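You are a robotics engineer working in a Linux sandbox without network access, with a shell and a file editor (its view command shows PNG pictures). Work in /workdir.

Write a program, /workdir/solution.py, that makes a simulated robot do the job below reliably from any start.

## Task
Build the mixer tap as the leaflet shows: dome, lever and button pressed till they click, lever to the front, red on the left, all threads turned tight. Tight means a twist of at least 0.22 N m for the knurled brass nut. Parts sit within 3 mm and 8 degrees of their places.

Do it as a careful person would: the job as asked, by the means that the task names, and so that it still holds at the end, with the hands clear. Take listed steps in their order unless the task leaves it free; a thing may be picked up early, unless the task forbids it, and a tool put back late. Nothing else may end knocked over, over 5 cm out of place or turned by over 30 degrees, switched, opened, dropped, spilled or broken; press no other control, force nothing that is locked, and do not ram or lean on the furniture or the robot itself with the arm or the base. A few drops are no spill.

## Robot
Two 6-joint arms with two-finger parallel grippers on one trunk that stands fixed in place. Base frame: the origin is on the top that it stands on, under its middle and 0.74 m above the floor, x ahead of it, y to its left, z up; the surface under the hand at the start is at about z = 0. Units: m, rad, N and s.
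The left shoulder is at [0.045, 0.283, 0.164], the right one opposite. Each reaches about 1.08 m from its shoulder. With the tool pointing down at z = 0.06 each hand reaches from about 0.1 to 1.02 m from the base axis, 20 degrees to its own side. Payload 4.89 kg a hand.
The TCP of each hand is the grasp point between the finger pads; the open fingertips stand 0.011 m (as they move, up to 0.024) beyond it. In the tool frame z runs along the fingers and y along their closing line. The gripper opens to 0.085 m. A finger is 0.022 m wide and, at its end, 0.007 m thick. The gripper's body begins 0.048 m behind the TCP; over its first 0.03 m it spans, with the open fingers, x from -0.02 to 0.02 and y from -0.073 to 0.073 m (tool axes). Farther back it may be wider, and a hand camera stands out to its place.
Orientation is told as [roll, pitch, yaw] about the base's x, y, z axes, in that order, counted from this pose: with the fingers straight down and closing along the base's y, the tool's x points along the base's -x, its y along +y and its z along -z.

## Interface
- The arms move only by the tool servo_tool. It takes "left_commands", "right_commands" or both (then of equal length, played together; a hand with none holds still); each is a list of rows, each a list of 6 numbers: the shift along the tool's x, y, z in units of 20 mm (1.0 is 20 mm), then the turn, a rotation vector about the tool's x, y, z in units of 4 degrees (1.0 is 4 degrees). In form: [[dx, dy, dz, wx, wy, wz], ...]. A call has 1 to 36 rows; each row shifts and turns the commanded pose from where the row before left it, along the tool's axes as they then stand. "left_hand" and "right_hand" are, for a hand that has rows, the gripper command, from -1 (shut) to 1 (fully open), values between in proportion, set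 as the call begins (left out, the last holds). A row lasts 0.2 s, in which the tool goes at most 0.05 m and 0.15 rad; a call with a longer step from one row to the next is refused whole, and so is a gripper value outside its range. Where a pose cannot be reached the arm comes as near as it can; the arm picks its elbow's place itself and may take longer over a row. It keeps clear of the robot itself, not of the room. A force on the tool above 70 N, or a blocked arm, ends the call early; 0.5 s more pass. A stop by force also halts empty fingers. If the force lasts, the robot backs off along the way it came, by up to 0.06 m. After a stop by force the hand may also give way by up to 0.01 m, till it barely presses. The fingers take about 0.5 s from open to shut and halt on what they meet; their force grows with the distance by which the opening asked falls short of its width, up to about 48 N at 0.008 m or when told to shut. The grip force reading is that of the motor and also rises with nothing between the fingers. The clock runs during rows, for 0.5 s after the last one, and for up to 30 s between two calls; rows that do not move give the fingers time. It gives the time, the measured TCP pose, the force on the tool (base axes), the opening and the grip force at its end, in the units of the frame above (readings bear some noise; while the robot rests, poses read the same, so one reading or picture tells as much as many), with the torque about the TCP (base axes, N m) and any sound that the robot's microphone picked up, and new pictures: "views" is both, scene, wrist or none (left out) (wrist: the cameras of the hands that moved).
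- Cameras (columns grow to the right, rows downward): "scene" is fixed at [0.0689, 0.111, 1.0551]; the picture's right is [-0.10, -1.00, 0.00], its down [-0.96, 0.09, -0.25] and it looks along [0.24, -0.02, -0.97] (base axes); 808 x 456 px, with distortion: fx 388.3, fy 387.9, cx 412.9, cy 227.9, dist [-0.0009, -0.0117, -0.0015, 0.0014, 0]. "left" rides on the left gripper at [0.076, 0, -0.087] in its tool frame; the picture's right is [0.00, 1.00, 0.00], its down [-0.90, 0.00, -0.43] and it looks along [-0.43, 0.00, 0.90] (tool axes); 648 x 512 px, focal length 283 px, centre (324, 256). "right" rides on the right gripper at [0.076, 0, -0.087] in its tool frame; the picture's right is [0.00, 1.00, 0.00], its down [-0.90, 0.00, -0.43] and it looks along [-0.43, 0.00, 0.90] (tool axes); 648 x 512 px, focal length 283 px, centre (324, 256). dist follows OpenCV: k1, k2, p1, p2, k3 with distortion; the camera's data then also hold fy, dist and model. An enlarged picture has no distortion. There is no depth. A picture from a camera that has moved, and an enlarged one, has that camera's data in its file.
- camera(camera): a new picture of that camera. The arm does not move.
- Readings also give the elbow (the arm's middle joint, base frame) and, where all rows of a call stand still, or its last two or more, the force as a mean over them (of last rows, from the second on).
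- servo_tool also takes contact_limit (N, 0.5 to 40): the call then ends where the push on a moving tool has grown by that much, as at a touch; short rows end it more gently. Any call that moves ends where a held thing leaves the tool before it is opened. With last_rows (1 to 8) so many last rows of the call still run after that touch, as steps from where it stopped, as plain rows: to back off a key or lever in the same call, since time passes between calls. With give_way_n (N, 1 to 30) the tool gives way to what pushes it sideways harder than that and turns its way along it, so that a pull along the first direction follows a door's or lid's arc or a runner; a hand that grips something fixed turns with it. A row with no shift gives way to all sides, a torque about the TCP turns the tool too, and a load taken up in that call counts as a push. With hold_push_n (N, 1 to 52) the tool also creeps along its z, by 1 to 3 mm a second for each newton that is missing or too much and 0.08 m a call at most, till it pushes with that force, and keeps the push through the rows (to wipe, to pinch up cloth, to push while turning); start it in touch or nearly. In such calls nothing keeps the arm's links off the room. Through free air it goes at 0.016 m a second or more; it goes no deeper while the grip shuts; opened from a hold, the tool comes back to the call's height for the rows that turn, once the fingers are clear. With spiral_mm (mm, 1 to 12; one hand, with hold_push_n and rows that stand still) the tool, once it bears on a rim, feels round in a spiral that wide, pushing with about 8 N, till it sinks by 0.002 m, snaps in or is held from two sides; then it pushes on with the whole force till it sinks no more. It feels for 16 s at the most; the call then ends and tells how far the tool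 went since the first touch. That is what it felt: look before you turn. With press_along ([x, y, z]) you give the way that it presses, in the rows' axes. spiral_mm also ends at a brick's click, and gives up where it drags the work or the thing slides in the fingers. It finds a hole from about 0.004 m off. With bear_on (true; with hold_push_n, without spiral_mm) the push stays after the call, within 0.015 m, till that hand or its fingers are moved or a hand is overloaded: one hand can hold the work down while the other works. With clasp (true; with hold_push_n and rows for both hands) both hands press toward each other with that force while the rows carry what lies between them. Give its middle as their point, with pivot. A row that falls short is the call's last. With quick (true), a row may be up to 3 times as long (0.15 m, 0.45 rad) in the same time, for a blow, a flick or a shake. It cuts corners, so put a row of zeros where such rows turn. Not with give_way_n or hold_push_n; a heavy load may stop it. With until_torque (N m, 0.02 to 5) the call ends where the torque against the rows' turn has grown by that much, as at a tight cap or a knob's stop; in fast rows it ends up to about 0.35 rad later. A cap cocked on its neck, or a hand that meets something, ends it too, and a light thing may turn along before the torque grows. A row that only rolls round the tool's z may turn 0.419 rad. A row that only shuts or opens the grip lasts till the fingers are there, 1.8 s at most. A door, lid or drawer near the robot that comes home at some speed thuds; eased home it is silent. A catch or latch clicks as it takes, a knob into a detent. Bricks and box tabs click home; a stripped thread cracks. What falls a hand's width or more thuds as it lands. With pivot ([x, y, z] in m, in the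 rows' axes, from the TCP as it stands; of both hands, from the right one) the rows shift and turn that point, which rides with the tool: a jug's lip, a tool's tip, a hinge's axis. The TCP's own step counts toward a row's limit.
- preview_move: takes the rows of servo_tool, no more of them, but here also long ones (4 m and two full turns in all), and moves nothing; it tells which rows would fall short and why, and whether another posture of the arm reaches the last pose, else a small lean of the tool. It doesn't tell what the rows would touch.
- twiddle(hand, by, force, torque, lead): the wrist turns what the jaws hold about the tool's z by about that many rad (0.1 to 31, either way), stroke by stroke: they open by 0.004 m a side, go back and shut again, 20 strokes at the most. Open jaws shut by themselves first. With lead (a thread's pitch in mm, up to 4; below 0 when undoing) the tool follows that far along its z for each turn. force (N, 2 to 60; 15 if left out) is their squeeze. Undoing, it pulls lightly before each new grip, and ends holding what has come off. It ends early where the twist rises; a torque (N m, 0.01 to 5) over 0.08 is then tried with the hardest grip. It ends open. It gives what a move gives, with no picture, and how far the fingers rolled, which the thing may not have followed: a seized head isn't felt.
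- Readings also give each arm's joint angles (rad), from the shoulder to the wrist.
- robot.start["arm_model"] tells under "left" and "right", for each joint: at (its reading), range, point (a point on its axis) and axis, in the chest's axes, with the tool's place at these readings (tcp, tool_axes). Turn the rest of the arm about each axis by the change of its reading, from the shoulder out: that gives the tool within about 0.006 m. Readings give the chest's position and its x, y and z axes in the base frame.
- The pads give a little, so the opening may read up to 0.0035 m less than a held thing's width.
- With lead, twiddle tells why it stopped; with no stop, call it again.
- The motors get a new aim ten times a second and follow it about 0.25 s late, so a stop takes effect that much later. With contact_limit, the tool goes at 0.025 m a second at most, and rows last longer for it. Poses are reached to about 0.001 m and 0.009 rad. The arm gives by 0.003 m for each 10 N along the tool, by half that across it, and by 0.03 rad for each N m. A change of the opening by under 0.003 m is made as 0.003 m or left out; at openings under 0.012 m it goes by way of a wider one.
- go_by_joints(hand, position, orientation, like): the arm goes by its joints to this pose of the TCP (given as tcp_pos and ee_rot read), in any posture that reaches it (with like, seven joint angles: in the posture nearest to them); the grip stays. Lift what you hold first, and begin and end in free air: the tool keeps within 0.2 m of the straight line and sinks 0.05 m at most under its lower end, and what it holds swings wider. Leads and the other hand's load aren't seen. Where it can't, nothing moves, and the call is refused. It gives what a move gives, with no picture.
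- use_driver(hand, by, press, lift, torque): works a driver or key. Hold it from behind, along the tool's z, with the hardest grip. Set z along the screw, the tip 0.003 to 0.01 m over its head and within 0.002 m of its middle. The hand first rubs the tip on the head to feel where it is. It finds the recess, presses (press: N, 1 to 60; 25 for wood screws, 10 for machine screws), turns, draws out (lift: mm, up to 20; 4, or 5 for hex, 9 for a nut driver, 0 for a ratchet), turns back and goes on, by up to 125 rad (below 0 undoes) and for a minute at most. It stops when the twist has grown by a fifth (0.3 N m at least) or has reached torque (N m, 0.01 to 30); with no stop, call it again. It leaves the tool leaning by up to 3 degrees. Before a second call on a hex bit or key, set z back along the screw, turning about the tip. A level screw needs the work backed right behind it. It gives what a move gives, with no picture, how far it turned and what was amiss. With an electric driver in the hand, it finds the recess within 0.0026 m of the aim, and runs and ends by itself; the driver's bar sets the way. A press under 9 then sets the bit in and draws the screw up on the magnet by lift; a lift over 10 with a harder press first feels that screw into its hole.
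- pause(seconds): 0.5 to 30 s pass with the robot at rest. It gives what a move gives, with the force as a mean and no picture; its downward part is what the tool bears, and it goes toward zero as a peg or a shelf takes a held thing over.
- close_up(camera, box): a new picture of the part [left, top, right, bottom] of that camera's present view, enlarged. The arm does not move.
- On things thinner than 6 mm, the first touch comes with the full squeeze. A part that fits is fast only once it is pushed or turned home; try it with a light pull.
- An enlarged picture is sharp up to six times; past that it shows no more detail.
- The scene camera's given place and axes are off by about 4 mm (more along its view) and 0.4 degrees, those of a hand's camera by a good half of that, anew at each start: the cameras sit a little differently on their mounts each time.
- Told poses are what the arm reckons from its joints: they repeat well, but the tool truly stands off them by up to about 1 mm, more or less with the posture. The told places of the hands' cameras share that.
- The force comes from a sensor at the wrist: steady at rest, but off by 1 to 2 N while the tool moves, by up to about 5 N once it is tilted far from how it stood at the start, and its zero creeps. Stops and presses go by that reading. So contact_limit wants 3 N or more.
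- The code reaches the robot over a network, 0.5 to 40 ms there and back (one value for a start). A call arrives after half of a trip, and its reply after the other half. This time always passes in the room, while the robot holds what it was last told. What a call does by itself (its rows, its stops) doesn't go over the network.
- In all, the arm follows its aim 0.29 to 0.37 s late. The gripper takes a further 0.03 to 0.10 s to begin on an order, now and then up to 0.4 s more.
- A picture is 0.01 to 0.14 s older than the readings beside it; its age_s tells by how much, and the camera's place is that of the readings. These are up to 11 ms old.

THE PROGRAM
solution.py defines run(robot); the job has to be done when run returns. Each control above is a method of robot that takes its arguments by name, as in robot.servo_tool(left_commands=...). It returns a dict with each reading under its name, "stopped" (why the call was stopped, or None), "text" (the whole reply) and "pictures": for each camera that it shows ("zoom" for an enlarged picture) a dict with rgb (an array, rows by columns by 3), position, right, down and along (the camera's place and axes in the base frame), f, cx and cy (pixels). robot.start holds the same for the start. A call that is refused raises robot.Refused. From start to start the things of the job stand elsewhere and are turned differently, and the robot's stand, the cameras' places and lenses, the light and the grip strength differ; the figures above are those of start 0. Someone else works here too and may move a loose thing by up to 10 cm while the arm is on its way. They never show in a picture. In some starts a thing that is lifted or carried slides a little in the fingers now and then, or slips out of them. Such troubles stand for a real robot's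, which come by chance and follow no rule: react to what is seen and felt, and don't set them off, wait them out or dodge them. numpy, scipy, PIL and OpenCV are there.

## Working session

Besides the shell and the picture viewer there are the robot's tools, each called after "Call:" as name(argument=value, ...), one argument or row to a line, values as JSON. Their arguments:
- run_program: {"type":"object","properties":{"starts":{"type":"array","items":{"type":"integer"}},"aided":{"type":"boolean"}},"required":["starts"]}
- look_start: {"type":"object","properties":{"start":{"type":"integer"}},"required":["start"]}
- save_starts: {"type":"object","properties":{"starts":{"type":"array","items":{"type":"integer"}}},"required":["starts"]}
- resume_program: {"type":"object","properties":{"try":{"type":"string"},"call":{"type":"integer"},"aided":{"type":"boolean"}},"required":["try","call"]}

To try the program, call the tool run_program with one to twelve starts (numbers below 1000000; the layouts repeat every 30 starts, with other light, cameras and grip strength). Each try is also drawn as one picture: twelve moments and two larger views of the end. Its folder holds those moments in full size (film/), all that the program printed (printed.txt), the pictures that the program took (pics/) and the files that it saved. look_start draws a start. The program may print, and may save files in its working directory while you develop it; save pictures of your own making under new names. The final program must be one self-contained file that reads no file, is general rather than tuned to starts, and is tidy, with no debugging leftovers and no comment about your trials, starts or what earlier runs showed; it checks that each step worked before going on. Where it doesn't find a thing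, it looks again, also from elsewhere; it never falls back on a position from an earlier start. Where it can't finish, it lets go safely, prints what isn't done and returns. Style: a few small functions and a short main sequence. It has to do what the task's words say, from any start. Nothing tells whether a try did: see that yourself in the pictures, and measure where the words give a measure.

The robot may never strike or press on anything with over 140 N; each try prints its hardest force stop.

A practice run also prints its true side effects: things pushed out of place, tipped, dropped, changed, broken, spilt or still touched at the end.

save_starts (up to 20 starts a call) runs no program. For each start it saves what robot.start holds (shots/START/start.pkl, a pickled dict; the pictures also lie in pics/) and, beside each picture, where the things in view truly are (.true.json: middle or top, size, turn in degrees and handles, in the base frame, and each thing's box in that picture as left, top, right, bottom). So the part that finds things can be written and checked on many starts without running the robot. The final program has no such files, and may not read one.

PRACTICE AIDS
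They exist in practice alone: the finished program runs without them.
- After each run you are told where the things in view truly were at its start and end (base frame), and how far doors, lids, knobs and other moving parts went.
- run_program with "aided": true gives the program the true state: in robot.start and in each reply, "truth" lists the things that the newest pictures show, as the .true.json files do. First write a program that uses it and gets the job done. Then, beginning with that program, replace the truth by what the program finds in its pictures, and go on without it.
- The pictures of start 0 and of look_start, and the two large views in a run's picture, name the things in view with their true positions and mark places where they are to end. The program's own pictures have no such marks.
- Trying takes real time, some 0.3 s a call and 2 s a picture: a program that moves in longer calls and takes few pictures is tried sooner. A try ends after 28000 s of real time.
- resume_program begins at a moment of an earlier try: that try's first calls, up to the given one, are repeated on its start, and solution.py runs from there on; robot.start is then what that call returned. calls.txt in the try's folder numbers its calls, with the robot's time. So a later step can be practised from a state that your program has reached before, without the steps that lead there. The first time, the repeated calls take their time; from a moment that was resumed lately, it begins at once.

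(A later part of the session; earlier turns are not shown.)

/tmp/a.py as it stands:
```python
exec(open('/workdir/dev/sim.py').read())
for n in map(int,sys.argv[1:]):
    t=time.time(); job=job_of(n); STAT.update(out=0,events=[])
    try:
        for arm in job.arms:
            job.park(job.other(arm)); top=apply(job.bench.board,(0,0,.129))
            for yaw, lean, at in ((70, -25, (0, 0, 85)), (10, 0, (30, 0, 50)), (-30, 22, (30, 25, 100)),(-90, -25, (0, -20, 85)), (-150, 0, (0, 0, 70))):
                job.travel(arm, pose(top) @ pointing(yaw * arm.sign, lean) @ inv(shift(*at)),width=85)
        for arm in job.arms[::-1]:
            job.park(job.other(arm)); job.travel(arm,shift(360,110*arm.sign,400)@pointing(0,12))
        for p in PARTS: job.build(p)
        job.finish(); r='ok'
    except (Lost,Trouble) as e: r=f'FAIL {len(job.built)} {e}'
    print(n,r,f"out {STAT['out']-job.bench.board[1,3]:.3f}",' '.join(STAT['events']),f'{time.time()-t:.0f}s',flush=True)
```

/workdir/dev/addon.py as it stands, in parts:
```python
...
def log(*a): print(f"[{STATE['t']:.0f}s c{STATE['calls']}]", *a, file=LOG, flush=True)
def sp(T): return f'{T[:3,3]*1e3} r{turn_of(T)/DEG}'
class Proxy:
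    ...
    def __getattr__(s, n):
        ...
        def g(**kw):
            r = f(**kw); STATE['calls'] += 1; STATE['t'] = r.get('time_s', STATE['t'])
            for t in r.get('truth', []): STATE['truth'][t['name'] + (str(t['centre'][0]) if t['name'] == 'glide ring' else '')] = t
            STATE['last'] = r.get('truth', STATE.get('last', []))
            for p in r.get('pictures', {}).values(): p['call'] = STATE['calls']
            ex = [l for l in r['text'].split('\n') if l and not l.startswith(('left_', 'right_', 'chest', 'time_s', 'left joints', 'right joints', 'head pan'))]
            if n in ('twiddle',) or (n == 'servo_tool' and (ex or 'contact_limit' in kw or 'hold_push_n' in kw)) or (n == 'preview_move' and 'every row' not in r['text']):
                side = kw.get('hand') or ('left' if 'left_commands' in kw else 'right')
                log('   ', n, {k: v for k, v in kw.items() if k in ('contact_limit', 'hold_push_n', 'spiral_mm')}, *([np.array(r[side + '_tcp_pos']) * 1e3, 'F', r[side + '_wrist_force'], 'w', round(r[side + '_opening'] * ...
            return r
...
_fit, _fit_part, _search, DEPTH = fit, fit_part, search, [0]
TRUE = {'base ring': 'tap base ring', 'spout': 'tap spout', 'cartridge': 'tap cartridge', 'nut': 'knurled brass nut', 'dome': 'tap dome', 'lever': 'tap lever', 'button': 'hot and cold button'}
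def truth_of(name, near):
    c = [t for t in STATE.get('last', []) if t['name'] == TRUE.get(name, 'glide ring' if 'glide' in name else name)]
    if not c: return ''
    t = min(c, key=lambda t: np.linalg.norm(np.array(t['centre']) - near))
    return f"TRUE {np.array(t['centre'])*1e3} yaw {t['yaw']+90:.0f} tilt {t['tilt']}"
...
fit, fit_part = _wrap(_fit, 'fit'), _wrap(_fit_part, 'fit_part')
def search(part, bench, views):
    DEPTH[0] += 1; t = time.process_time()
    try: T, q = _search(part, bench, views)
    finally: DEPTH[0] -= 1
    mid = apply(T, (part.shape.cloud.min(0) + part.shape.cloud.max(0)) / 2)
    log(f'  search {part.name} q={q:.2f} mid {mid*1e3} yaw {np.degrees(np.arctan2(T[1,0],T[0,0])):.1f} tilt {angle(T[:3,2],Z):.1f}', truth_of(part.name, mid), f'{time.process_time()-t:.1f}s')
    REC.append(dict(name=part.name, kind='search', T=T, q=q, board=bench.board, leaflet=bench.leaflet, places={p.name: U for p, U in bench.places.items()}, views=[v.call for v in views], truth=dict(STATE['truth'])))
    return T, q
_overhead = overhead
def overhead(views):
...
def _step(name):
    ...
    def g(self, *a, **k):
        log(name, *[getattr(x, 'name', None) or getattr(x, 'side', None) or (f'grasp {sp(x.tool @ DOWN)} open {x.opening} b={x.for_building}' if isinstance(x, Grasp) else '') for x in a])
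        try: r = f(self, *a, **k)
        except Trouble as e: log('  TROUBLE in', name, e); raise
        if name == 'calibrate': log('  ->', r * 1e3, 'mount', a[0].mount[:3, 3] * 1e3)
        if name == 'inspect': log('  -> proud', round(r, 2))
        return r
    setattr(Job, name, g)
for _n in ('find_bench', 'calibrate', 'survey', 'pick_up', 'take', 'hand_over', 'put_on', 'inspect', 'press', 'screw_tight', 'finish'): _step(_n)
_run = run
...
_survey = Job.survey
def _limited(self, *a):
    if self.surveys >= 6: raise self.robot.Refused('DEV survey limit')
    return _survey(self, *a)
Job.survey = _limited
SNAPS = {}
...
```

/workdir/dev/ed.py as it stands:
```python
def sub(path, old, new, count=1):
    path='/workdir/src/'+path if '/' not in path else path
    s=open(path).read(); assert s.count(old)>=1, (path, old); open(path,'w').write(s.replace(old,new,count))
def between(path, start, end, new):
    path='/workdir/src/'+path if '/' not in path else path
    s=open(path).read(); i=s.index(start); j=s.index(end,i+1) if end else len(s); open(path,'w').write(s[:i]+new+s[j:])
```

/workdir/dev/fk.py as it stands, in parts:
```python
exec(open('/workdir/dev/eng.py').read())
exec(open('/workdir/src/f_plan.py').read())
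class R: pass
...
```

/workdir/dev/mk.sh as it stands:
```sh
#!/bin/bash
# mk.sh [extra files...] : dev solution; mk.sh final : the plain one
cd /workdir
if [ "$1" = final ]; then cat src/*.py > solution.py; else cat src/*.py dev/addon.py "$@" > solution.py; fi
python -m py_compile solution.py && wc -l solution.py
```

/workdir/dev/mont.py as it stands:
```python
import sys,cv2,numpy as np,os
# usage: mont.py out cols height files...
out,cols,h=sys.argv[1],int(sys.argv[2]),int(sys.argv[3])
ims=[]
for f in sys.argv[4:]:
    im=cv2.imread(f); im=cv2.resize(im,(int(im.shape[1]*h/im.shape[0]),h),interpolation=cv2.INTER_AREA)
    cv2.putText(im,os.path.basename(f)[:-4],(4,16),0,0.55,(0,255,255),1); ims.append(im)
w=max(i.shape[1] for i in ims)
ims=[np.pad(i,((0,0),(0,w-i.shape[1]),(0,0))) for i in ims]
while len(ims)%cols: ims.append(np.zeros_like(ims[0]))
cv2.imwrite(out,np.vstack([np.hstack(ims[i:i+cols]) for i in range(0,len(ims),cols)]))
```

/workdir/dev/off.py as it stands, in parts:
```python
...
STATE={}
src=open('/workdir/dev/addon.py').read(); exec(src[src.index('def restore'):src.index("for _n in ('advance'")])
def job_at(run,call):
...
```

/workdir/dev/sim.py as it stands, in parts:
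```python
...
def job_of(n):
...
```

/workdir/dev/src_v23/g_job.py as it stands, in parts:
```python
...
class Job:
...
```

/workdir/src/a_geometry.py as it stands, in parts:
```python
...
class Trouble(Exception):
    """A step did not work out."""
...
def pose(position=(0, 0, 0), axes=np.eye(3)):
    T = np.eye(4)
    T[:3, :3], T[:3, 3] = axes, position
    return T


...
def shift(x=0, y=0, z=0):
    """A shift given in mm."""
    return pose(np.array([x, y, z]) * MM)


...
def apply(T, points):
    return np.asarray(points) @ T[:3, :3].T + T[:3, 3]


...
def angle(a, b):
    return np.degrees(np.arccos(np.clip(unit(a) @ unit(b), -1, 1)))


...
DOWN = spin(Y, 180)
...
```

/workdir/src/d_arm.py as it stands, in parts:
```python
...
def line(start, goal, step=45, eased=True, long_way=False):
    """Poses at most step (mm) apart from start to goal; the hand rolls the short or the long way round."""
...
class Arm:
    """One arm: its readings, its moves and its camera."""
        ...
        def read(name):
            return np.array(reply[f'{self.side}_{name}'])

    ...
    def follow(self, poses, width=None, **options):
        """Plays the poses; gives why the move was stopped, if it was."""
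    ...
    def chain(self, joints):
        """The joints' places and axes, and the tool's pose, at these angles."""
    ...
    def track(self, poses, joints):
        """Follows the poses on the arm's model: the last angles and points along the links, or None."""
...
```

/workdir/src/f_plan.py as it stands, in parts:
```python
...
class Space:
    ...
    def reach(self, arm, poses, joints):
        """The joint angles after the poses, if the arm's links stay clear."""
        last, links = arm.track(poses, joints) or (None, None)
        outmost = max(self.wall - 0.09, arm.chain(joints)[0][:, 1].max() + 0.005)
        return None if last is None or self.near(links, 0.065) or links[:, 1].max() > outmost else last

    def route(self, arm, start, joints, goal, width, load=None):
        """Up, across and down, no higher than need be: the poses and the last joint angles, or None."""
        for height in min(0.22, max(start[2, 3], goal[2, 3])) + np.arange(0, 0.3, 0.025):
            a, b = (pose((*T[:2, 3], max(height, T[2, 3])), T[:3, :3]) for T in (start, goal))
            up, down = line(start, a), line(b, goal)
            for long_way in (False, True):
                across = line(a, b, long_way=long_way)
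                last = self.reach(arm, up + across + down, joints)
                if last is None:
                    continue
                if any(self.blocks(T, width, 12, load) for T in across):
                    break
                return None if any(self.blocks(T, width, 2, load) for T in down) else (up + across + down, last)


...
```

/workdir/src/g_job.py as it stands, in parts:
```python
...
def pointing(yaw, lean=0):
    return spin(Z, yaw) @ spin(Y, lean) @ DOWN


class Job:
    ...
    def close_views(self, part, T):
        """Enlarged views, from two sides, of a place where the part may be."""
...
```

```bash
cd /workdir; grep "take \|put_on" runs/023_start11/log.txt | cut -c1-150; cat runs/023_start11/printed.txt | tail; grep -n "leant" runs/023_start8/log.txt | cut -c1-330 | awk 'NR%4==1'; ls runs/023_start8/film
```

```text
[93s c44] take left base ring grasp [-0.   0.  17.7] r[ -0.  -0. -15.] open 70 b=True
[100s c49] put_on left
[123s c63] take left lower glide ring grasp [-0.   0.  17.5] r[ -0.  -0. -45.] open 66 b=True
[130s c68] put_on left
[153s c82] take left spout grasp [ 0.   0.  53.5] r[ -0.  -0. -90.] open 66 b=True
[160s c88] put_on left
[185s c104] take left upper glide ring grasp [-0.   0.  17.5] r[ -0.  -0. -45.] open 66 b=True
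[192s c109] put_on left
[218s c124] take right cartridge grasp [ 0.   0.  70.5] r[ -0.  -0. -90.] open 21 b=True
[225s c129] put_on right
[268s c152] take right nut grasp [-0.   -0.   22.71] r[ 0. -0. 45.] open 61.5 b=True
[274s c157] put_on right
[392s c178] take right dome grasp [-0.  -0.  21.4] r[ 0. -0. 45.] open 69 b=True
[399s c183] put_on right
[429s c205] take right lever grasp [-0.   -0.   27.08] r[ 0. -0. 40.] open 56 b=True
[436s c211] put_on right
[467s c236] take right button grasp [ 1.38  1.38 32.61] r[-4.71 11.38 44.83] open 30 b=True
[476s c242]   TROUBLE in take the fingers missed it
[477s c244] take right button grasp [ 1.16  1.16 31.14] r[-4.71 11.38 44.83] open 30 b=True
[484s c249] put_on right
button: the fingers missed it
The tap is built.
32:[92s c44]     servo_tool {} [162.6  90.8 400.5] F [-0.2, -0.1, 0.2] w 70.5 ['the left forearm leant on something, up to 45 N', 'hardest press of base, trunk or arm so far: 33 N', 'stops so far: 1', 'stopped in row 10 (left hand): the arm was blo
44:[98s c52]     servo_tool {} [156.5 101.2 398. ] F [-0.2, 0.0, 0.0] w 70.5 ['the left forearm leant on something, up to 69 N', 'hardest press of base, trunk or arm so far: 85 N', 'stops so far: 5', 'stopped in row 4 (left hand): the arm was bloc
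56:[104s c60]     servo_tool {} [159.3  89.8 396. ] F [-0.1, 0.5, 0.3] w 70.5 ['the left forearm leant on something, up to 69 N', 'hardest press of base, trunk or arm so far: 85 N', 'stops so far: 9', 'stopped in row 4 (left hand): the arm was bloc
68:[111s c68]     servo_tool {} [155.8 100.  391.9] F [-0.2, -0.8, 0.3] w 70.5 ['the left forearm leant on something, up to 59 N', 'hardest press of base, trunk or arm so far: 85 N', 'stops so far: 13', 'stopped in row 4 (left hand): the arm was blo
80:[116s c76]     servo_tool {} [156.8 101.  388.6] F [0.0, -0.1, 0.1] w 70.5 ['the left forearm leant on something, up to 57 N', 'hardest press of base, trunk or arm so far: 85 N', 'stops so far: 17', 'stopped in row 3 (left hand): the arm was blo
92:[121s c84]     servo_tool {} [156.8 101.3 386. ] F [-0.4, -0.7, 0.2] w 70.5 ['the left forearm leant on something, up to 62 N', 'hardest press of base, trunk or arm so far: 85 N', 'stops so far: 21', 'stopped in row 3 (left hand): the arm was blo
104:[128s c91]     servo_tool {} [164.3 103.2 383.8] F [-0.3, -0.1, -0.1] w 70.5 ['the left forearm leant on something, up to 33 N', 'hardest press of base, trunk or arm so far: 85 N', 'stops so far: 25', 'stopped in row 4 (left hand): the arm was blo
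00_0s.png
01_21s.png
02_26s.png
03_44s.png
04_52s.png
05_70s.png
06_76s.png
07_94s.png
08_99s.png
09_112s.png
10_119s.png
11_128s.png
```

```bash
cd /workdir; cat > /tmp/b.py <<'E'
exec(open('/workdir/dev/sim.py').read())
job=job_of(8); L=job.arms[0]
for P in [(162.6,90.8,400.5),(156.5,101.2,398),(156.8,101.3,386),(164.3,103.2,383.8)]:
    r=L.track(line(L.aim,shift(*P)@pointing(-15)),L.joints); print(P,L.chain(r[0])[0][3],r[0][:2])
job=job_of(11); L=job.arms[0]
for P in [(250,175,120),(250,175,200),(255,55,200)]:
    r=L.track(line(L.aim,shift(*P)@pointing(-45)),L.joints); print(P,L.chain(r[0])[0][3],r[0][:2])
E
python /tmp/b.py; python dev/mont.py /tmp/m.png 2 450 runs/023_start8/film/07_94s.png shots/8/pics/000_scene.png $(ls runs/023_start11/film/*.png | sed -n 5p) shots/11/pics/000_scene.png
```

```text
(162.6, 90.8, 400.5) [-0.05  0.54  0.56] [ 0.87 -0.4 ]
(156.5, 101.2, 398) [-0.06  0.55  0.55] [ 0.86 -0.43]
(156.8, 101.3, 386) [-0.06  0.55  0.55] [ 0.86 -0.43]
(164.3, 103.2, 383.8) [-0.07  0.55  0.55] [ 0.84 -0.43]
(250, 175, 120) [-0.09  0.49  0.56] [ 0.46 -0.39]
(250, 175, 200) [-0.12  0.5   0.54] [ 0.46 -0.49]
(255, 55, 200) [0.   0.47 0.58] [ 0.75 -0.18]
```

View /tmp/m.png

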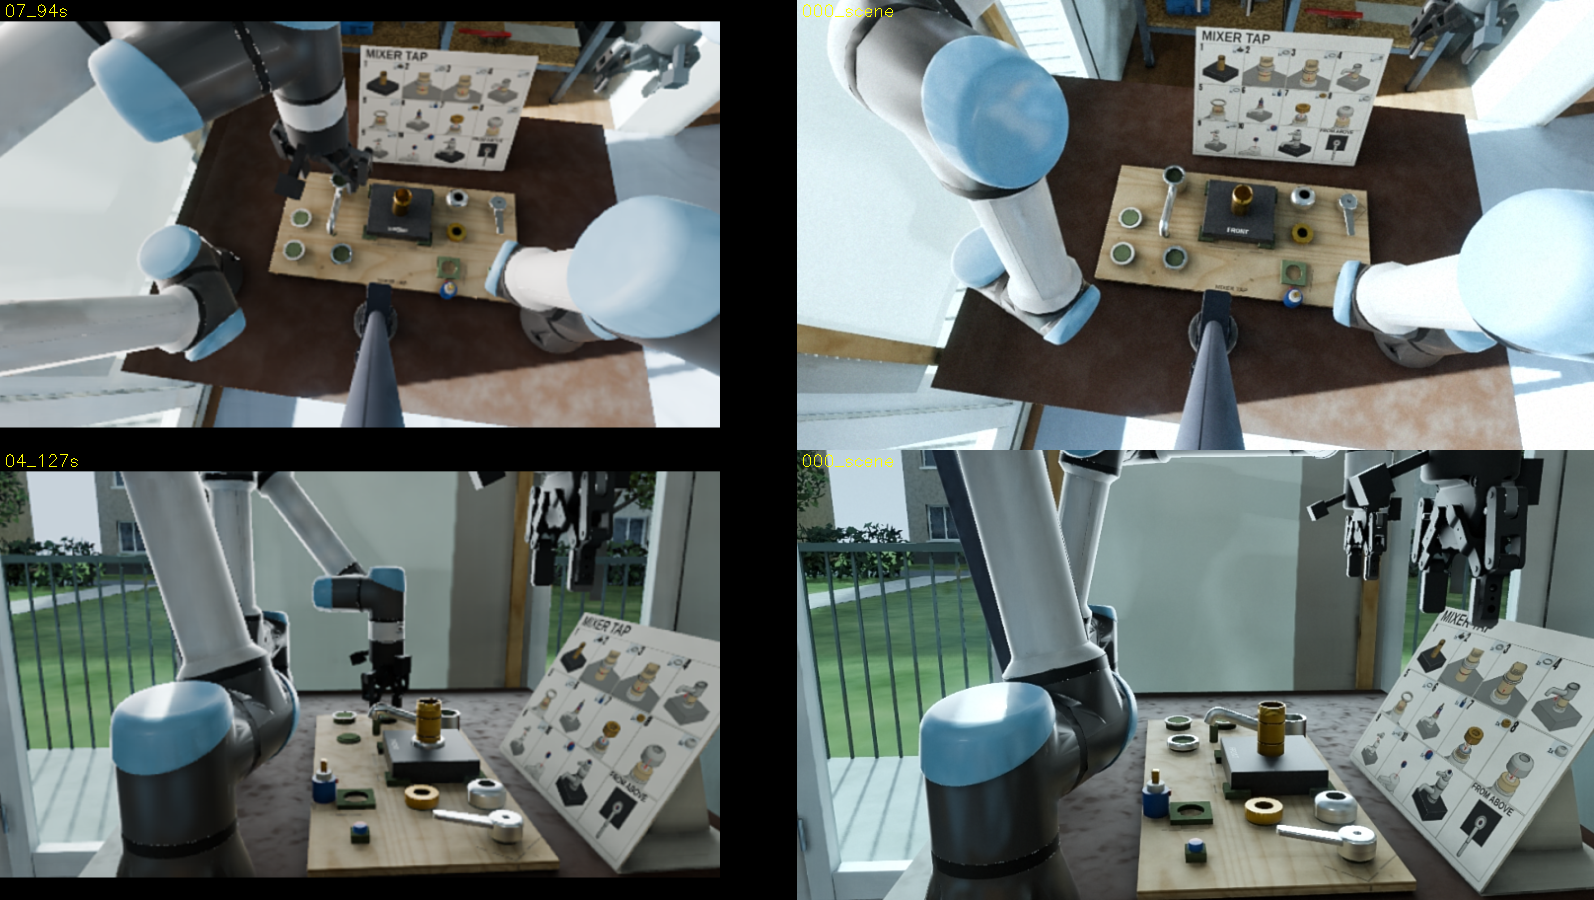

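```bash
cd /workdir; python - <<'E'
exec(open('dev/ed.py').read())
sub('f_plan.py',"""        for height in min(0.22, max(start[2, 3], goal[2, 3])) + np.arange(0, 0.3, 0.025):
""","""        low, high = sorted((start[2, 3], goal[2, 3]))
        for height in np.arange(min(low + 0.04, high), high + 0.25, 0.025):
""")
sub('f_plan.py',"self.wall - 0.09,","self.wall - 0.085,")
E
export OMP_NUM_THREADS=1 OPENBLAS_NUM_THREADS=1; (python /tmp/a.py 8 6 26 > /tmp/o1 2>&1 &  python /tmp/a.py 11 12 28 > /tmp/o2 2>&1; wait); cat /tmp/o1 /tmp/o2
```

```text
8 ok out 0.553 r:w58,c0,l0 +16 l:w54,c0,l0 +6 l:w54,c0,l0 l:w54,c6,l12 +5 r:w9,c0,l0 r:w50,c0,l0 r:w57,c0,l0 r:w44,c0,l0 r:w18,c10,l12 57s
6 ok out 0.542 l:w58,c0,l0 +16 l:w54,c0,l0 +6 r:w54,c0,l0 l:w54,c0,l0 +4 l:w9,c0,l0 r:w50,c0,l0 r:w57,c0,l0 r:w44,c0,l0 r:w18,c10,l12 40s
26 ok out 0.504 l:w58,c0,l0 +16 l:w54,c0,l0 +6 l:w54,c0,l0 l:w54,c6,l12 +5 l:w35,c0,l6 r:w9,c10,l27 r:w50,c0,l0 r:w57,c0,l0 r:w44,c0,l0 r:w18,c0,l0 31s
11 ok out 0.544 l:w58,c0,l0 +16 l:w54,c0,l0 +6 l:w54,c0,l0 l:w54,c6,l12 +5 r:w9,c0,l0 r:w50,c0,l0 r:w57,c0,l0 r:w44,c0,l0 r:w18,c10,l12 45s
12 ok out 0.552 l:w58,c0,l0 +16 l:w54,c0,l0 +6 l:w54,c0,l0 l:w54,c0,l0 +4 r:w9,c10,l12 r:w50,c0,l0 r:w57,c0,l0 r:w44,c0,l0 r:w18,c10,l12 41s
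28 ok out 0.552 l:w58,c0,l0 +16 l:w54,c0,l0 +6 l:w54,c0,l0 l:w54,c0,l0 +4 r:w9,c0,l0 r:w50,c0,l0 r:w57,c0,l0 r:w44,c0,l0 r:w18,c10,l12 28s
```

```bash
cd /workdir; python - <<'E'
exec(open('dev/ed.py').read())
A='/workdir/dev/addon.py'
between(A,'def search(part','_overhead = overhead','''def vrec(v): return dict(call=v.call, camera=v.camera, f=v.f, centre=v.centre, tool=v.hand[0][1], opening=getattr(v.hand[0][0], 'opening', 85))
def brec(bench): return dict(board=bench.board.copy(), leaflet=bench.leaflet, places={p.name: U.copy() for p, U in bench.places.items()})
def midof(part, T): return apply(T, (part.shape.cloud.min(0) + part.shape.cloud.max(0)) / 2)
def desc(part, T): return f'mid {np.round(midof(part, T)*1e3,1)} yaw {np.degrees(np.arctan2(T[1,0],T[0,0])):.0f} tilt {angle(T[:3,2],Z):.0f}'
def wide_truth(part): return [t for t in STATE.get('wide', []) if t['name'] == TRUE.get(part.name, 'glide ring')]
def search(part, bench, views, hunches=()):
    DEPTH[0] += 1; t = time.process_time()
    try: leads = _search(part, bench, views, hunches)
    finally: DEPTH[0] -= 1
    tr = wide_truth(part)
    miss = lambda T: min([np.linalg.norm(midof(part, T) - t['centre']) * 1e3 for t in tr] or [999])
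    log(f'  search {part.name}', desc(part, leads[0][0]), ' '.join(f'{q:.2f}/{miss(T):.0f}' for T, q in leads[:7]), 'TRUE', *sorted({f"{np.array(t['centre'])*1e3} yaw {t['yaw']+90:.0f} tilt {t['tilt']}" for t in tr}), f'{time.process_time()-t:.0f}s')
    REC.append(dict(name=part.name, kind='search', leads=leads, hunches=list(hunches), views=[v.call for v in views], truth=tr, **brec(bench)))
    return leads
_identify = identify
def identify(part, lead, bench, views):
    DEPTH[0] += 1; t = time.process_time()
    try: T, q = _identify(part, lead, bench, views)
    finally: DEPTH[0] -= 1
    log(f'  identify {part.name} q={q:.2f}', desc(part, T), truth_of(part.name, midof(part, T)), [v.call for v in views], f'{time.process_time()-t:.0f}s')
    REC.append(dict(name=part.name, kind='identify', lead=lead, T=T, q=q, views=[vrec(v) for v in views], truth=wide_truth(part), **brec(bench)))
    return T, q
''')
sub(A,"            STATE['last'] = r.get('truth', STATE.get('last', []))\n","            STATE['last'] = r.get('truth', STATE.get('last', []))\n            if n == 'camera': STATE['wide'] = STATE.get('w1', []) + r.get('truth', []); STATE['w1'] = r.get('truth', [])\n")
sub(A,"'put_on', 'inspect'","'put_on', 'put_back', 'find', 'inspect'")
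sub(A,"        if name == 'inspect'","        if name == 'take': log('  -> held', sp(a[0].held @ DOWN), 'w', round(a[0].opening, 1), 'lean', round(angle(a[0].tool[:3, 2], -Z)))\n        if name == 'inspect'")
between(A,'def _limited','Job.survey = _limited','''LIMIT = [8]
def _limited(self, *a, **k):
    if self.surveys >= LIMIT[0]: raise SystemError('DEV survey limit')
    return _survey(self, *a, **k)
''')
E
cat > dev/x_drop.py <<'E'
# ---- DEV: drops parts on the way
LIMIT[0] = 16
DROP = dict(rng=None, done=set(), p=0.75)
_go = Arm.go
def _dropping(self, poses, width=None):
    caller = sys._getframe(1).f_code.co_name
    if DROP['rng'] is None: DROP['rng'] = np.random.default_rng(int(self.robot.start['pictures']['left']['rgb'].sum()))
    rng = DROP['rng']
    if self.part and self.part not in DROP['done'] and caller == 'bring_over':
        DROP['done'].add(self.part)
        if rng.random() < DROP['p']:
            i = int(rng.integers(1, len(poses)))
            self.follow(poses[:i]); self.follow(poses[i:i + 2], self.width + 14)
            log('DROP', self.part.name, 'at', self.tool[:3, 3] * 1e3); self.part = None
            raise Trouble('it slipped out of the fingers')
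    return _go(self, poses, width)
Arm.go = _dropping
_find = Job.find
def _checked(self, part):
    try: _find(self, part)
    except Trouble: pass
    T = self.bench.places.get(part)
    others = [midof(p, U) for p, U in self.bench.places.items() if p is not part and 'glide' in p.name]
    tr = [t for t in wide_truth(part) if all(np.linalg.norm(o - t['centre']) > 0.008 for o in others)]
    if not tr:
        log('FIND', part.name, 'no truth in view', T is not None)
    elif T is not None and np.linalg.norm(midof(part, T) - tr[-1]['centre']) < 0.008:
        return log('FIND ok', part.name, desc(part, T), 'true tilt', tr[-1]['tilt'])
    else:
        log('FIND FAILED', part.name, tr[-1]); self.bench.places.pop(part, None)
        lead = pose(tr[-1]['centre']) @ pose(-part.shape.middle); views = self.close_views(part, lead)
        if views: self.bench.places[part] = identify(part, lead, self.bench, views)[0]
    if part not in self.bench.places: raise Trouble('it is not to be seen')
Job.find = _checked
E
dev/mk.sh dev/x_drop.py
```

```text
1545 solution.py
```

Call:
run_program(
  starts=[6,8,11,0,10,2],
  aided=true,
)

```text
start 6: the program crashed; ended at 2385 s after 1022 calls; force stops 0; side effects: mixer nut was dropped, not set down; mixer lever was dropped, not set down; mixer spout was dropped, not set down; picture: runs/024_start6/film.png
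truly, at the start (base frame, m): tap base ring middle [0.205, 0.105, 0.026], turned -90.0 degrees; glide ring middle [0.2, 0.225, 0.029], turned -90.0 degrees; tap spout middle [0.134, -0.132, 0.032], turned -17.0 degrees; glide ring middle [0.29, 0.225, 0.029], turned -90.0 degrees; tap cartridge middle [0.185, 0.024, 0.046], turned 113.0 degrees; knurled brass nut middle [0.3, -0.18, 0.026], turned -90.0 degrees; tap dome middle [0.395, -0.18, 0.032], turned -90.0 degrees; tap lever middle [0.354, -0.285, 0.038], turned -90.0 degrees; hot and cold button middle [0.205, -0.275, 0.029], turned -90.0 degrees; tap leaflet middle [0.573, -0.071, 0.133], turned -89.0 degrees; tap body middle [0.335, -0.03, 0.072], turned -90.0 degrees; tap kit board middle [0.29, -0.03, 0.023], turned -90.0 degrees
truly, at the end (base frame, m): tap base ring middle [0.335, -0.03, 0.058], turned -90.0 degrees; glide ring middle [0.335, -0.03, 0.113], turned 46.0 degrees; tap spout middle [0.268, -0.03, 0.1], turned -90.0 degrees; glide ring middle [0.335, -0.03, 0.065], turned -65.0 degrees; tap dome middle [0.335, -0.03, 0.129], turned -90.0 degrees; tap lever middle [0.299, -0.029, 0.163], turned -90.0 degrees; hot and cold button middle [0.307, 0.004, 0.061], turned -156.0 degrees; tap body middle [0.335, -0.03, 0.072], turned -90.0 degrees; tap kit board middle [0.29, -0.03, 0.023], turned -90.0 degrees; tap leaflet middle [0.573, -0.071, 0.133], turned -89.0 degrees
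lower glide ring: it slipped out of the fingers
spout: it slipped out of the fingers
spout: it is not where it was
upper glide ring: it slipped out of the fingers
cartridge: it slipped out of the fingers
nut: it slipped out of the fingers
dome: it slipped out of the fingers
lever: it slipped out of the fingers
button: it slipped out of the fingers
button: no hand can get at it
button: no hand can get at it
button: no hand can get at it
button: no hand can get at it
button: no hand can get at it
button: no hand can get at it
Traceback (most recent call last):
  File "solution.py", line 1481, in run
    try: (globals().get('dev_run') or _run)(Proxy(robot))
         ~~~~~~~~~~~~~~~~~~~~~~~~~~~~~~~~~~^^^^^^^^^^^^^^
  File "solution.py", line 1382, in run
    job.build(part)
    ~~~~~~~~~^^^^^^
  File "solution.py", line 1359, in build
    if self.advance(part):
       ~~~~~~~~~~~~^^^^^^
  File "solution.py", line 1509, in g
    snapshot(self); return f(self, *a)
                           ~^^^^^^^^^^
  File "solution.py", line 1351, in advance
    return self.find(part)
           ~~~~~~~~~^^^^^^
  File "solution.py", line 1531, in _checked
    try: _find(self, part)
         ~~~~~^^^^^^^^^^^^
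  File "solution.py", line 1471, in g
    try: r = f(self, *a, **k)
             ~^^^^^^^^^^^^^^^
  File "solution.py", line 1073, in find
    bench, tops, found = self.bench, self.survey(but=part), []
                                     ~~~~~~~~~~~^^^^^^^^^^
  File "solution.py", line 1487, in _limited
    if self.surveys >= LIMIT[0]: raise SystemError('DEV survey limit')
                                 ^^^^^^^^^^^^^^^^^^^^^^^^^^^^^^^^^^^^^
SystemError: DEV survey limit

start 8: the program ran to its end; ended at 490 s after 262 calls; force stops 0; side effects: none; picture: runs/024_start8/film.png
truly, at the start (base frame, m): tap base ring middle [0.155, 0.105, 0.026], turned -90.0 degrees; glide ring middle [0.15, 0.225, 0.029], turned -90.0 degrees; tap spout middle [0.286, 0.135, 0.049], turned -90.0 degrees; glide ring middle [0.24, 0.225, 0.029], turned -90.0 degrees; tap cartridge middle [0.095, -0.162, 0.046], turned 113.0 degrees; knurled brass nut middle [0.25, -0.18, 0.026], turned -90.0 degrees; tap dome middle [0.345, -0.18, 0.032], turned -90.0 degrees; tap lever middle [0.304, -0.285, 0.038], turned -90.0 degrees; tap leaflet middle [0.556, -0.101, 0.133], turned -88.0 degrees; tap body middle [0.285, -0.03, 0.072], turned -90.0 degrees
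truly, at the end (base frame, m): tap base ring middle [0.285, -0.03, 0.058], turned -85.0 degrees; glide ring middle [0.285, -0.03, 0.113], turned -90.0 degrees; tap spout middle [0.219, -0.032, 0.101], turned -89.0 degrees; glide ring middle [0.285, -0.03, 0.065], turned -85.0 degrees; tap cartridge middle [0.095, -0.162, 0.046], turned 113.0 degrees; knurled brass nut middle [0.25, -0.18, 0.026], turned -90.0 degrees; tap dome middle [0.345, -0.18, 0.032], turned -90.0 degrees; tap lever middle [0.304, -0.285, 0.038], turned -90.0 degrees; hot and cold button middle [0.155, -0.275, 0.029], turned -90.0 degrees; tap kit board middle [0.24, -0.03, 0.023], turned -90.0 degrees; tap body middle [0.285, -0.03, 0.072], turned -90.0 degrees
base ring: it slipped out of the fingers
lower glide ring: it slipped out of the fingers
spout: it slipped out of the fingers
cartridge: the right arm did not get there (None)
cartridge: no clear way for the right arm
cartridge: no clear way for the right arm
cartridge: no clear way for the right arm
cartridge: no clear way for the right arm
cartridge: no clear way for the right arm
cartridge: no clear way for the right arm
cartridge: no clear way for the right arm
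cartridge: no clear way for the right arm
cartridge: no clear way for the right arm
cartridge: no clear way for the right arm
cartridge: no clear way for the right arm
cartridge: no clear way for the right arm
cartridge: no clear way for the right arm
cartridge: no clear way for the right arm
cartridge: no clear way for the right arm
cartridge: no clear way for the right arm
cartridge: no clear way for the right arm
cartridge: no clear way for the right arm
cartridge: no clear way for the right arm
cartridge: no clear way for the right arm
cartridge: no clear way for the right arm
cartridge: no clear way for the right arm
cartridge: no clear way for the right arm
cartridge: no clear way for the right arm
cartridge: no clear way for the right arm
cartridge: no clear way for the right arm
cartridge: no clear way for the right arm
cartridge: no clear way for the right arm
cartridge: no clear way for the right arm
Stopped: the cartridge could not be fitted. Not done: cartridge, nut, dome, lever, button
The right hand stays where it is: no clear way for the right arm

start 11: the program ran to its end; ended at 1225 s after 674 calls; force stops 0; side effects: none; picture: runs/024_start11/film.png
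truly, at the start (base frame, m): tap base ring middle [0.255, 0.055, 0.026], turned -90.0 degrees; glide ring middle [0.25, 0.175, 0.029], turned -90.0 degrees; tap spout middle [0.386, 0.085, 0.049], turned -90.0 degrees; glide ring middle [0.34, 0.175, 0.029], turned -90.0 degrees; tap cartridge middle [0.211, -0.205, 0.046], turned 82.0 degrees; knurled brass nut middle [0.35, -0.23, 0.026], turned -90.0 degrees; tap dome middle [0.445, -0.23, 0.032], turned -90.0 degrees; tap lever middle [0.404, -0.335, 0.038], turned -90.0 degrees; hot and cold button middle [0.255, -0.325, 0.029], turned -90.0 degrees; tap leaflet middle [0.644, -0.187, 0.133], turned -88.0 degrees; tap body middle [0.385, -0.08, 0.072], turned -90.0 degrees; tap kit board middle [0.34, -0.08, 0.023], turned -90.0 degrees
truly, at the end (base frame, m): tap base ring middle [0.385, -0.08, 0.058], turned -128.0 degrees; glide ring middle [0.385, -0.08, 0.113], turned -91.0 degrees; tap spout middle [0.318, -0.08, 0.1], turned -90.0 degrees; glide ring middle [0.385, -0.08, 0.065], turned -90.0 degrees; tap dome middle [0.385, -0.08, 0.129], turned -88.0 degrees; tap lever middle [0.349, -0.08, 0.163], turned -90.0 degrees; hot and cold button middle [0.385, -0.081, 0.171], turned -91.0 degrees; tap leaflet middle [0.649, -0.188, 0.133], turned -89.0 degrees; tap body middle [0.385, -0.08, 0.072], turned -90.0 degrees; tap kit board middle [0.34, -0.08, 0.023], turned -90.0 degrees
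base ring: it slipped out of the fingers
lower glide ring: it slipped out of the fingers
spout: it slipped out of the fingers
upper glide ring: it slipped out of the fingers
cartridge: it slipped out of the fingers
nut: it slipped out of the fingers
dome: it slipped out of the fingers
lever: it slipped out of the fingers
button: the right arm did not get there (None)
The tap is built.

start 0: the program ran to its end; ended at 487 s after 246 calls; force stops 0; side effects: none; picture: runs/024_start0/film.png
truly, at the start (base frame, m): tap base ring middle [0.205, 0.155, 0.026], turned -90.0 degrees; glide ring middle [0.2, 0.275, 0.029], turned -90.0 degrees; tap spout middle [0.432, 0.213, 0.038], turned 2.0 degrees; glide ring middle [0.29, 0.275, 0.029], turned -90.0 degrees; tap cartridge middle [0.156, 0.076, 0.046], turned 63.0 degrees; knurled brass nut middle [0.3, -0.13, 0.026], turned -90.0 degrees; tap dome middle [0.395, -0.13, 0.032], turned -90.0 degrees; tap lever middle [0.354, -0.235, 0.038], turned -90.0 degrees; hot and cold button middle [0.205, -0.225, 0.029], turned -90.0 degrees; tap leaflet middle [0.578, 0.045, 0.133], turned -90.0 degrees; tap body middle [0.335, 0.02, 0.072], turned -90.0 degrees; tap kit board middle [0.29, 0.02, 0.023], turned -90.0 degrees
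truly, at the end (base frame, m): tap base ring middle [0.335, 0.02, 0.058], turned -90.0 degrees; glide ring middle [0.335, 0.02, 0.113], turned -50.0 degrees; tap spout middle [0.269, 0.02, 0.101], turned -90.0 degrees; glide ring middle [0.335, 0.02, 0.065], turned -91.0 degrees; tap cartridge middle [0.156, 0.076, 0.046], turned 63.0 degrees; knurled brass nut middle [0.3, -0.13, 0.026], turned -90.0 degrees; tap dome middle [0.395, -0.13, 0.032], turned -90.0 degrees; tap lever middle [0.354, -0.235, 0.038], turned -90.0 degrees; hot and cold button middle [0.205, -0.225, 0.029], turned -90.0 degrees; tap kit board middle [0.29, 0.02, 0.023], turned -90.0 degrees; tap body middle [0.335, 0.02, 0.072], turned -90.0 degrees; tap leaflet middle [0.578, 0.045, 0.133], turned -90.0 degrees
base ring: it slipped out of the fingers
upper glide ring: it slipped out of the fingers
cartridge: the left arm did not get there (None)
cartridge: no clear way for the left arm
cartridge: no clear way for the left arm
cartridge: no clear way for the left arm
cartridge: no clear way for the left arm
cartridge: no clear way for the left arm
cartridge: no clear way for the left arm
cartridge: no clear way for the left arm
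cartridge: no clear way for the left arm
cartridge: no clear way for the left arm
cartridge: no clear way for the left arm
cartridge: no clear way for the left arm
cartridge: no clear way for the left arm
cartridge: no clear way for the left arm
cartridge: no clear way for the left arm
cartridge: no clear way for the left arm
cartridge: no clear way for the left arm
cartridge: no clear way for the left arm
cartridge: no clear way for the left arm
cartridge: no clear way for the left arm
cartridge: no clear way for the left arm
cartridge: no clear way for the left arm
cartridge: no clear way for the left arm
cartridge: no clear way for the left arm
cartridge: no clear way for the left arm
cartridge: no clear way for the left arm
cartridge: no clear way for the left arm
cartridge: no clear way for the left arm
cartridge: no clear way for the left arm
cartridge: no clear way for the left arm
Stopped: the cartridge could not be fitted. Not done: cartridge, nut, dome, lever, button
The left hand stays where it is: no clear way for the left arm

start 10: the program crashed; ended at 1610 s after 832 calls; force stops 0; side effects: mixer nut was dropped, not set down; mixer spout was dropped, not set down; mixer cartridge was dropped, not set down; picture: runs/024_start10/film.png
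truly, at the start (base frame, m): tap base ring middle [0.205, 0.155, 0.026], turned -90.0 degrees; glide ring middle [0.2, 0.275, 0.029], turned -90.0 degrees; tap spout middle [0.336, 0.185, 0.049], turned -90.0 degrees; glide ring middle [0.29, 0.275, 0.029], turned -90.0 degrees; tap cartridge middle [0.477, -0.004, 0.017], turned 90.0 degrees; knurled brass nut middle [0.3, -0.13, 0.026], turned -90.0 degrees; tap dome middle [0.395, -0.13, 0.032], turned -90.0 degrees; tap lever middle [0.354, -0.235, 0.038], turned -90.0 degrees; hot and cold button middle [0.205, -0.225, 0.029], turned -90.0 degrees; tap leaflet middle [0.604, -0.101, 0.133], turned -88.0 degrees
truly, at the end (base frame, m): tap base ring middle [0.335, 0.02, 0.058], turned -90.0 degrees; glide ring middle [0.335, 0.02, 0.113], turned -95.0 degrees; tap spout middle [0.27, 0.007, 0.1], turned -78.0 degrees; glide ring middle [0.335, 0.02, 0.065], turned -90.0 degrees; tap cartridge middle [0.333, 0.02, 0.126], turned -90.0 degrees; knurled brass nut middle [0.335, 0.02, 0.125], turned -2.0 degrees; tap dome middle [0.335, 0.024, 0.139], turned -22.0 degrees; tap lever middle [0.354, -0.235, 0.038], turned -90.0 degrees; hot and cold button middle [0.205, -0.225, 0.029], turned -90.0 degrees; tap body middle [0.335, 0.02, 0.072], turned -90.0 degrees; tap kit board middle [0.29, 0.02, 0.023], turned -90.0 degrees; tap leaflet middle [0.605, -0.101, 0.133], turned -88.0 degrees
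base ring: it slipped out of the fingers
spout: it slipped out of the fingers
spout: it slipped out of the fingers
spout: the hands cannot meet
upper glide ring: it slipped out of the fingers
cartridge: it lies differently than it seemed
cartridge: it lies differently than it seemed
cartridge: it lies differently than it seemed
cartridge: it lies differently than it seemed
cartridge: it lies differently than it seemed
cartridge: it lies differently than it seemed
cartridge: it lies differently than it seemed
cartridge: it lies differently than it seemed
cartridge: it slipped out of the fingers
nut: it slipped out of the fingers
dome: it slipped out of the fingers
dome: the right arm did not get there (stopped in row 5 (right hand): the held thing left the tool; the commanded pose is now the measured one)
dome: it does not sit on the tap
Traceback (most recent call last):
  File "solution.py", line 1481, in run
    try: (globals().get('dev_run') or _run)(Proxy(robot))
         ~~~~~~~~~~~~~~~~~~~~~~~~~~~~~~~~~~^^^^^^^^^^^^^^
  File "solution.py", line 1382, in run
    job.build(part)
    ~~~~~~~~~^^^^^^
  File "solution.py", line 1359, in build
    if self.advance(part):
       ~~~~~~~~~~~~^^^^^^
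  File "solution.py", line 1509, in g
    snapshot(self); return f(self, *a)
                           ~^^^^^^^^^^
  File "solution.py", line 1351, in advance
    return self.find(part)
           ~~~~~~~~~^^^^^^
  File "solution.py", line 1531, in _checked
    try: _find(self, part)
         ~~~~~^^^^^^^^^^^^
  File "solution.py", line 1471, in g
    try: r = f(self, *a, **k)
             ~^^^^^^^^^^^^^^^
  File "solution.py", line 1073, in find
    bench, tops, found = self.bench, self.survey(but=part), []
                                     ~~~~~~~~~~~^^^^^^^^^^
  File "solution.py", line 1487, in _limited
    if self.surveys >= LIMIT[0]: raise SystemError('DEV survey limit')
                                 ^^^^^^^^^^^^^^^^^^^^^^^^^^^^^^^^^^^^^
SystemError: DEV survey limit

start 2: the program ran to its end; ended at 1029 s after 591 calls; force stops 0; side effects: none; picture: runs/024_start2/film.png
truly, at the start (base frame, m): tap base ring middle [0.255, 0.155, 0.026], turned -90.0 degrees; glide ring middle [0.25, 0.275, 0.029], turned -90.0 degrees; tap spout middle [0.386, 0.185, 0.049], turned -90.0 degrees; glide ring middle [0.34, 0.275, 0.029], turned -90.0 degrees; tap cartridge middle [0.23, 0.076, 0.046], turned -111.0 degrees; knurled brass nut middle [0.35, -0.13, 0.026], turned -90.0 degrees; tap dome middle [0.445, -0.13, 0.032], turned -90.0 degrees; tap lever middle [0.404, -0.235, 0.038], turned -90.0 degrees; hot and cold button middle [0.255, -0.225, 0.029], turned -90.0 degrees; tap leaflet middle [0.645, -0.065, 0.133], turned -95.0 degrees; tap body middle [0.385, 0.02, 0.072], turned -90.0 degrees; tap kit board middle [0.34, 0.02, 0.023], turned -90.0 degrees
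truly, at the end (base frame, m): tap base ring middle [0.385, 0.019, 0.058], turned -125.0 degrees; glide ring middle [0.385, 0.02, 0.113], turned -60.0 degrees; tap spout middle [0.319, 0.019, 0.1], turned -89.0 degrees; glide ring middle [0.386, 0.02, 0.065], turned 21.0 degrees; tap cartridge middle [0.384, 0.02, 0.126], turned -90.0 degrees; knurled brass nut middle [0.385, 0.02, 0.125], turned -106.0 degrees; tap dome middle [0.385, 0.02, 0.129], turned -97.0 degrees; tap lever middle [0.349, 0.02, 0.163], turned -90.0 degrees; hot and cold button middle [0.385, 0.02, 0.171], turned -89.0 degrees; tap leaflet middle [0.645, -0.065, 0.133], turned -95.0 degrees; tap body middle [0.385, 0.02, 0.072], turned -90.0 degrees
base ring: it slipped out of the fingers
base ring: it slipped out of the fingers
lower glide ring: it slipped out of the fingers
spout: it slipped out of the fingers
upper glide ring: it slipped out of the fingers
dome: it slipped out of the fingers
lever: it slipped out of the fingers
The tap is built.
```

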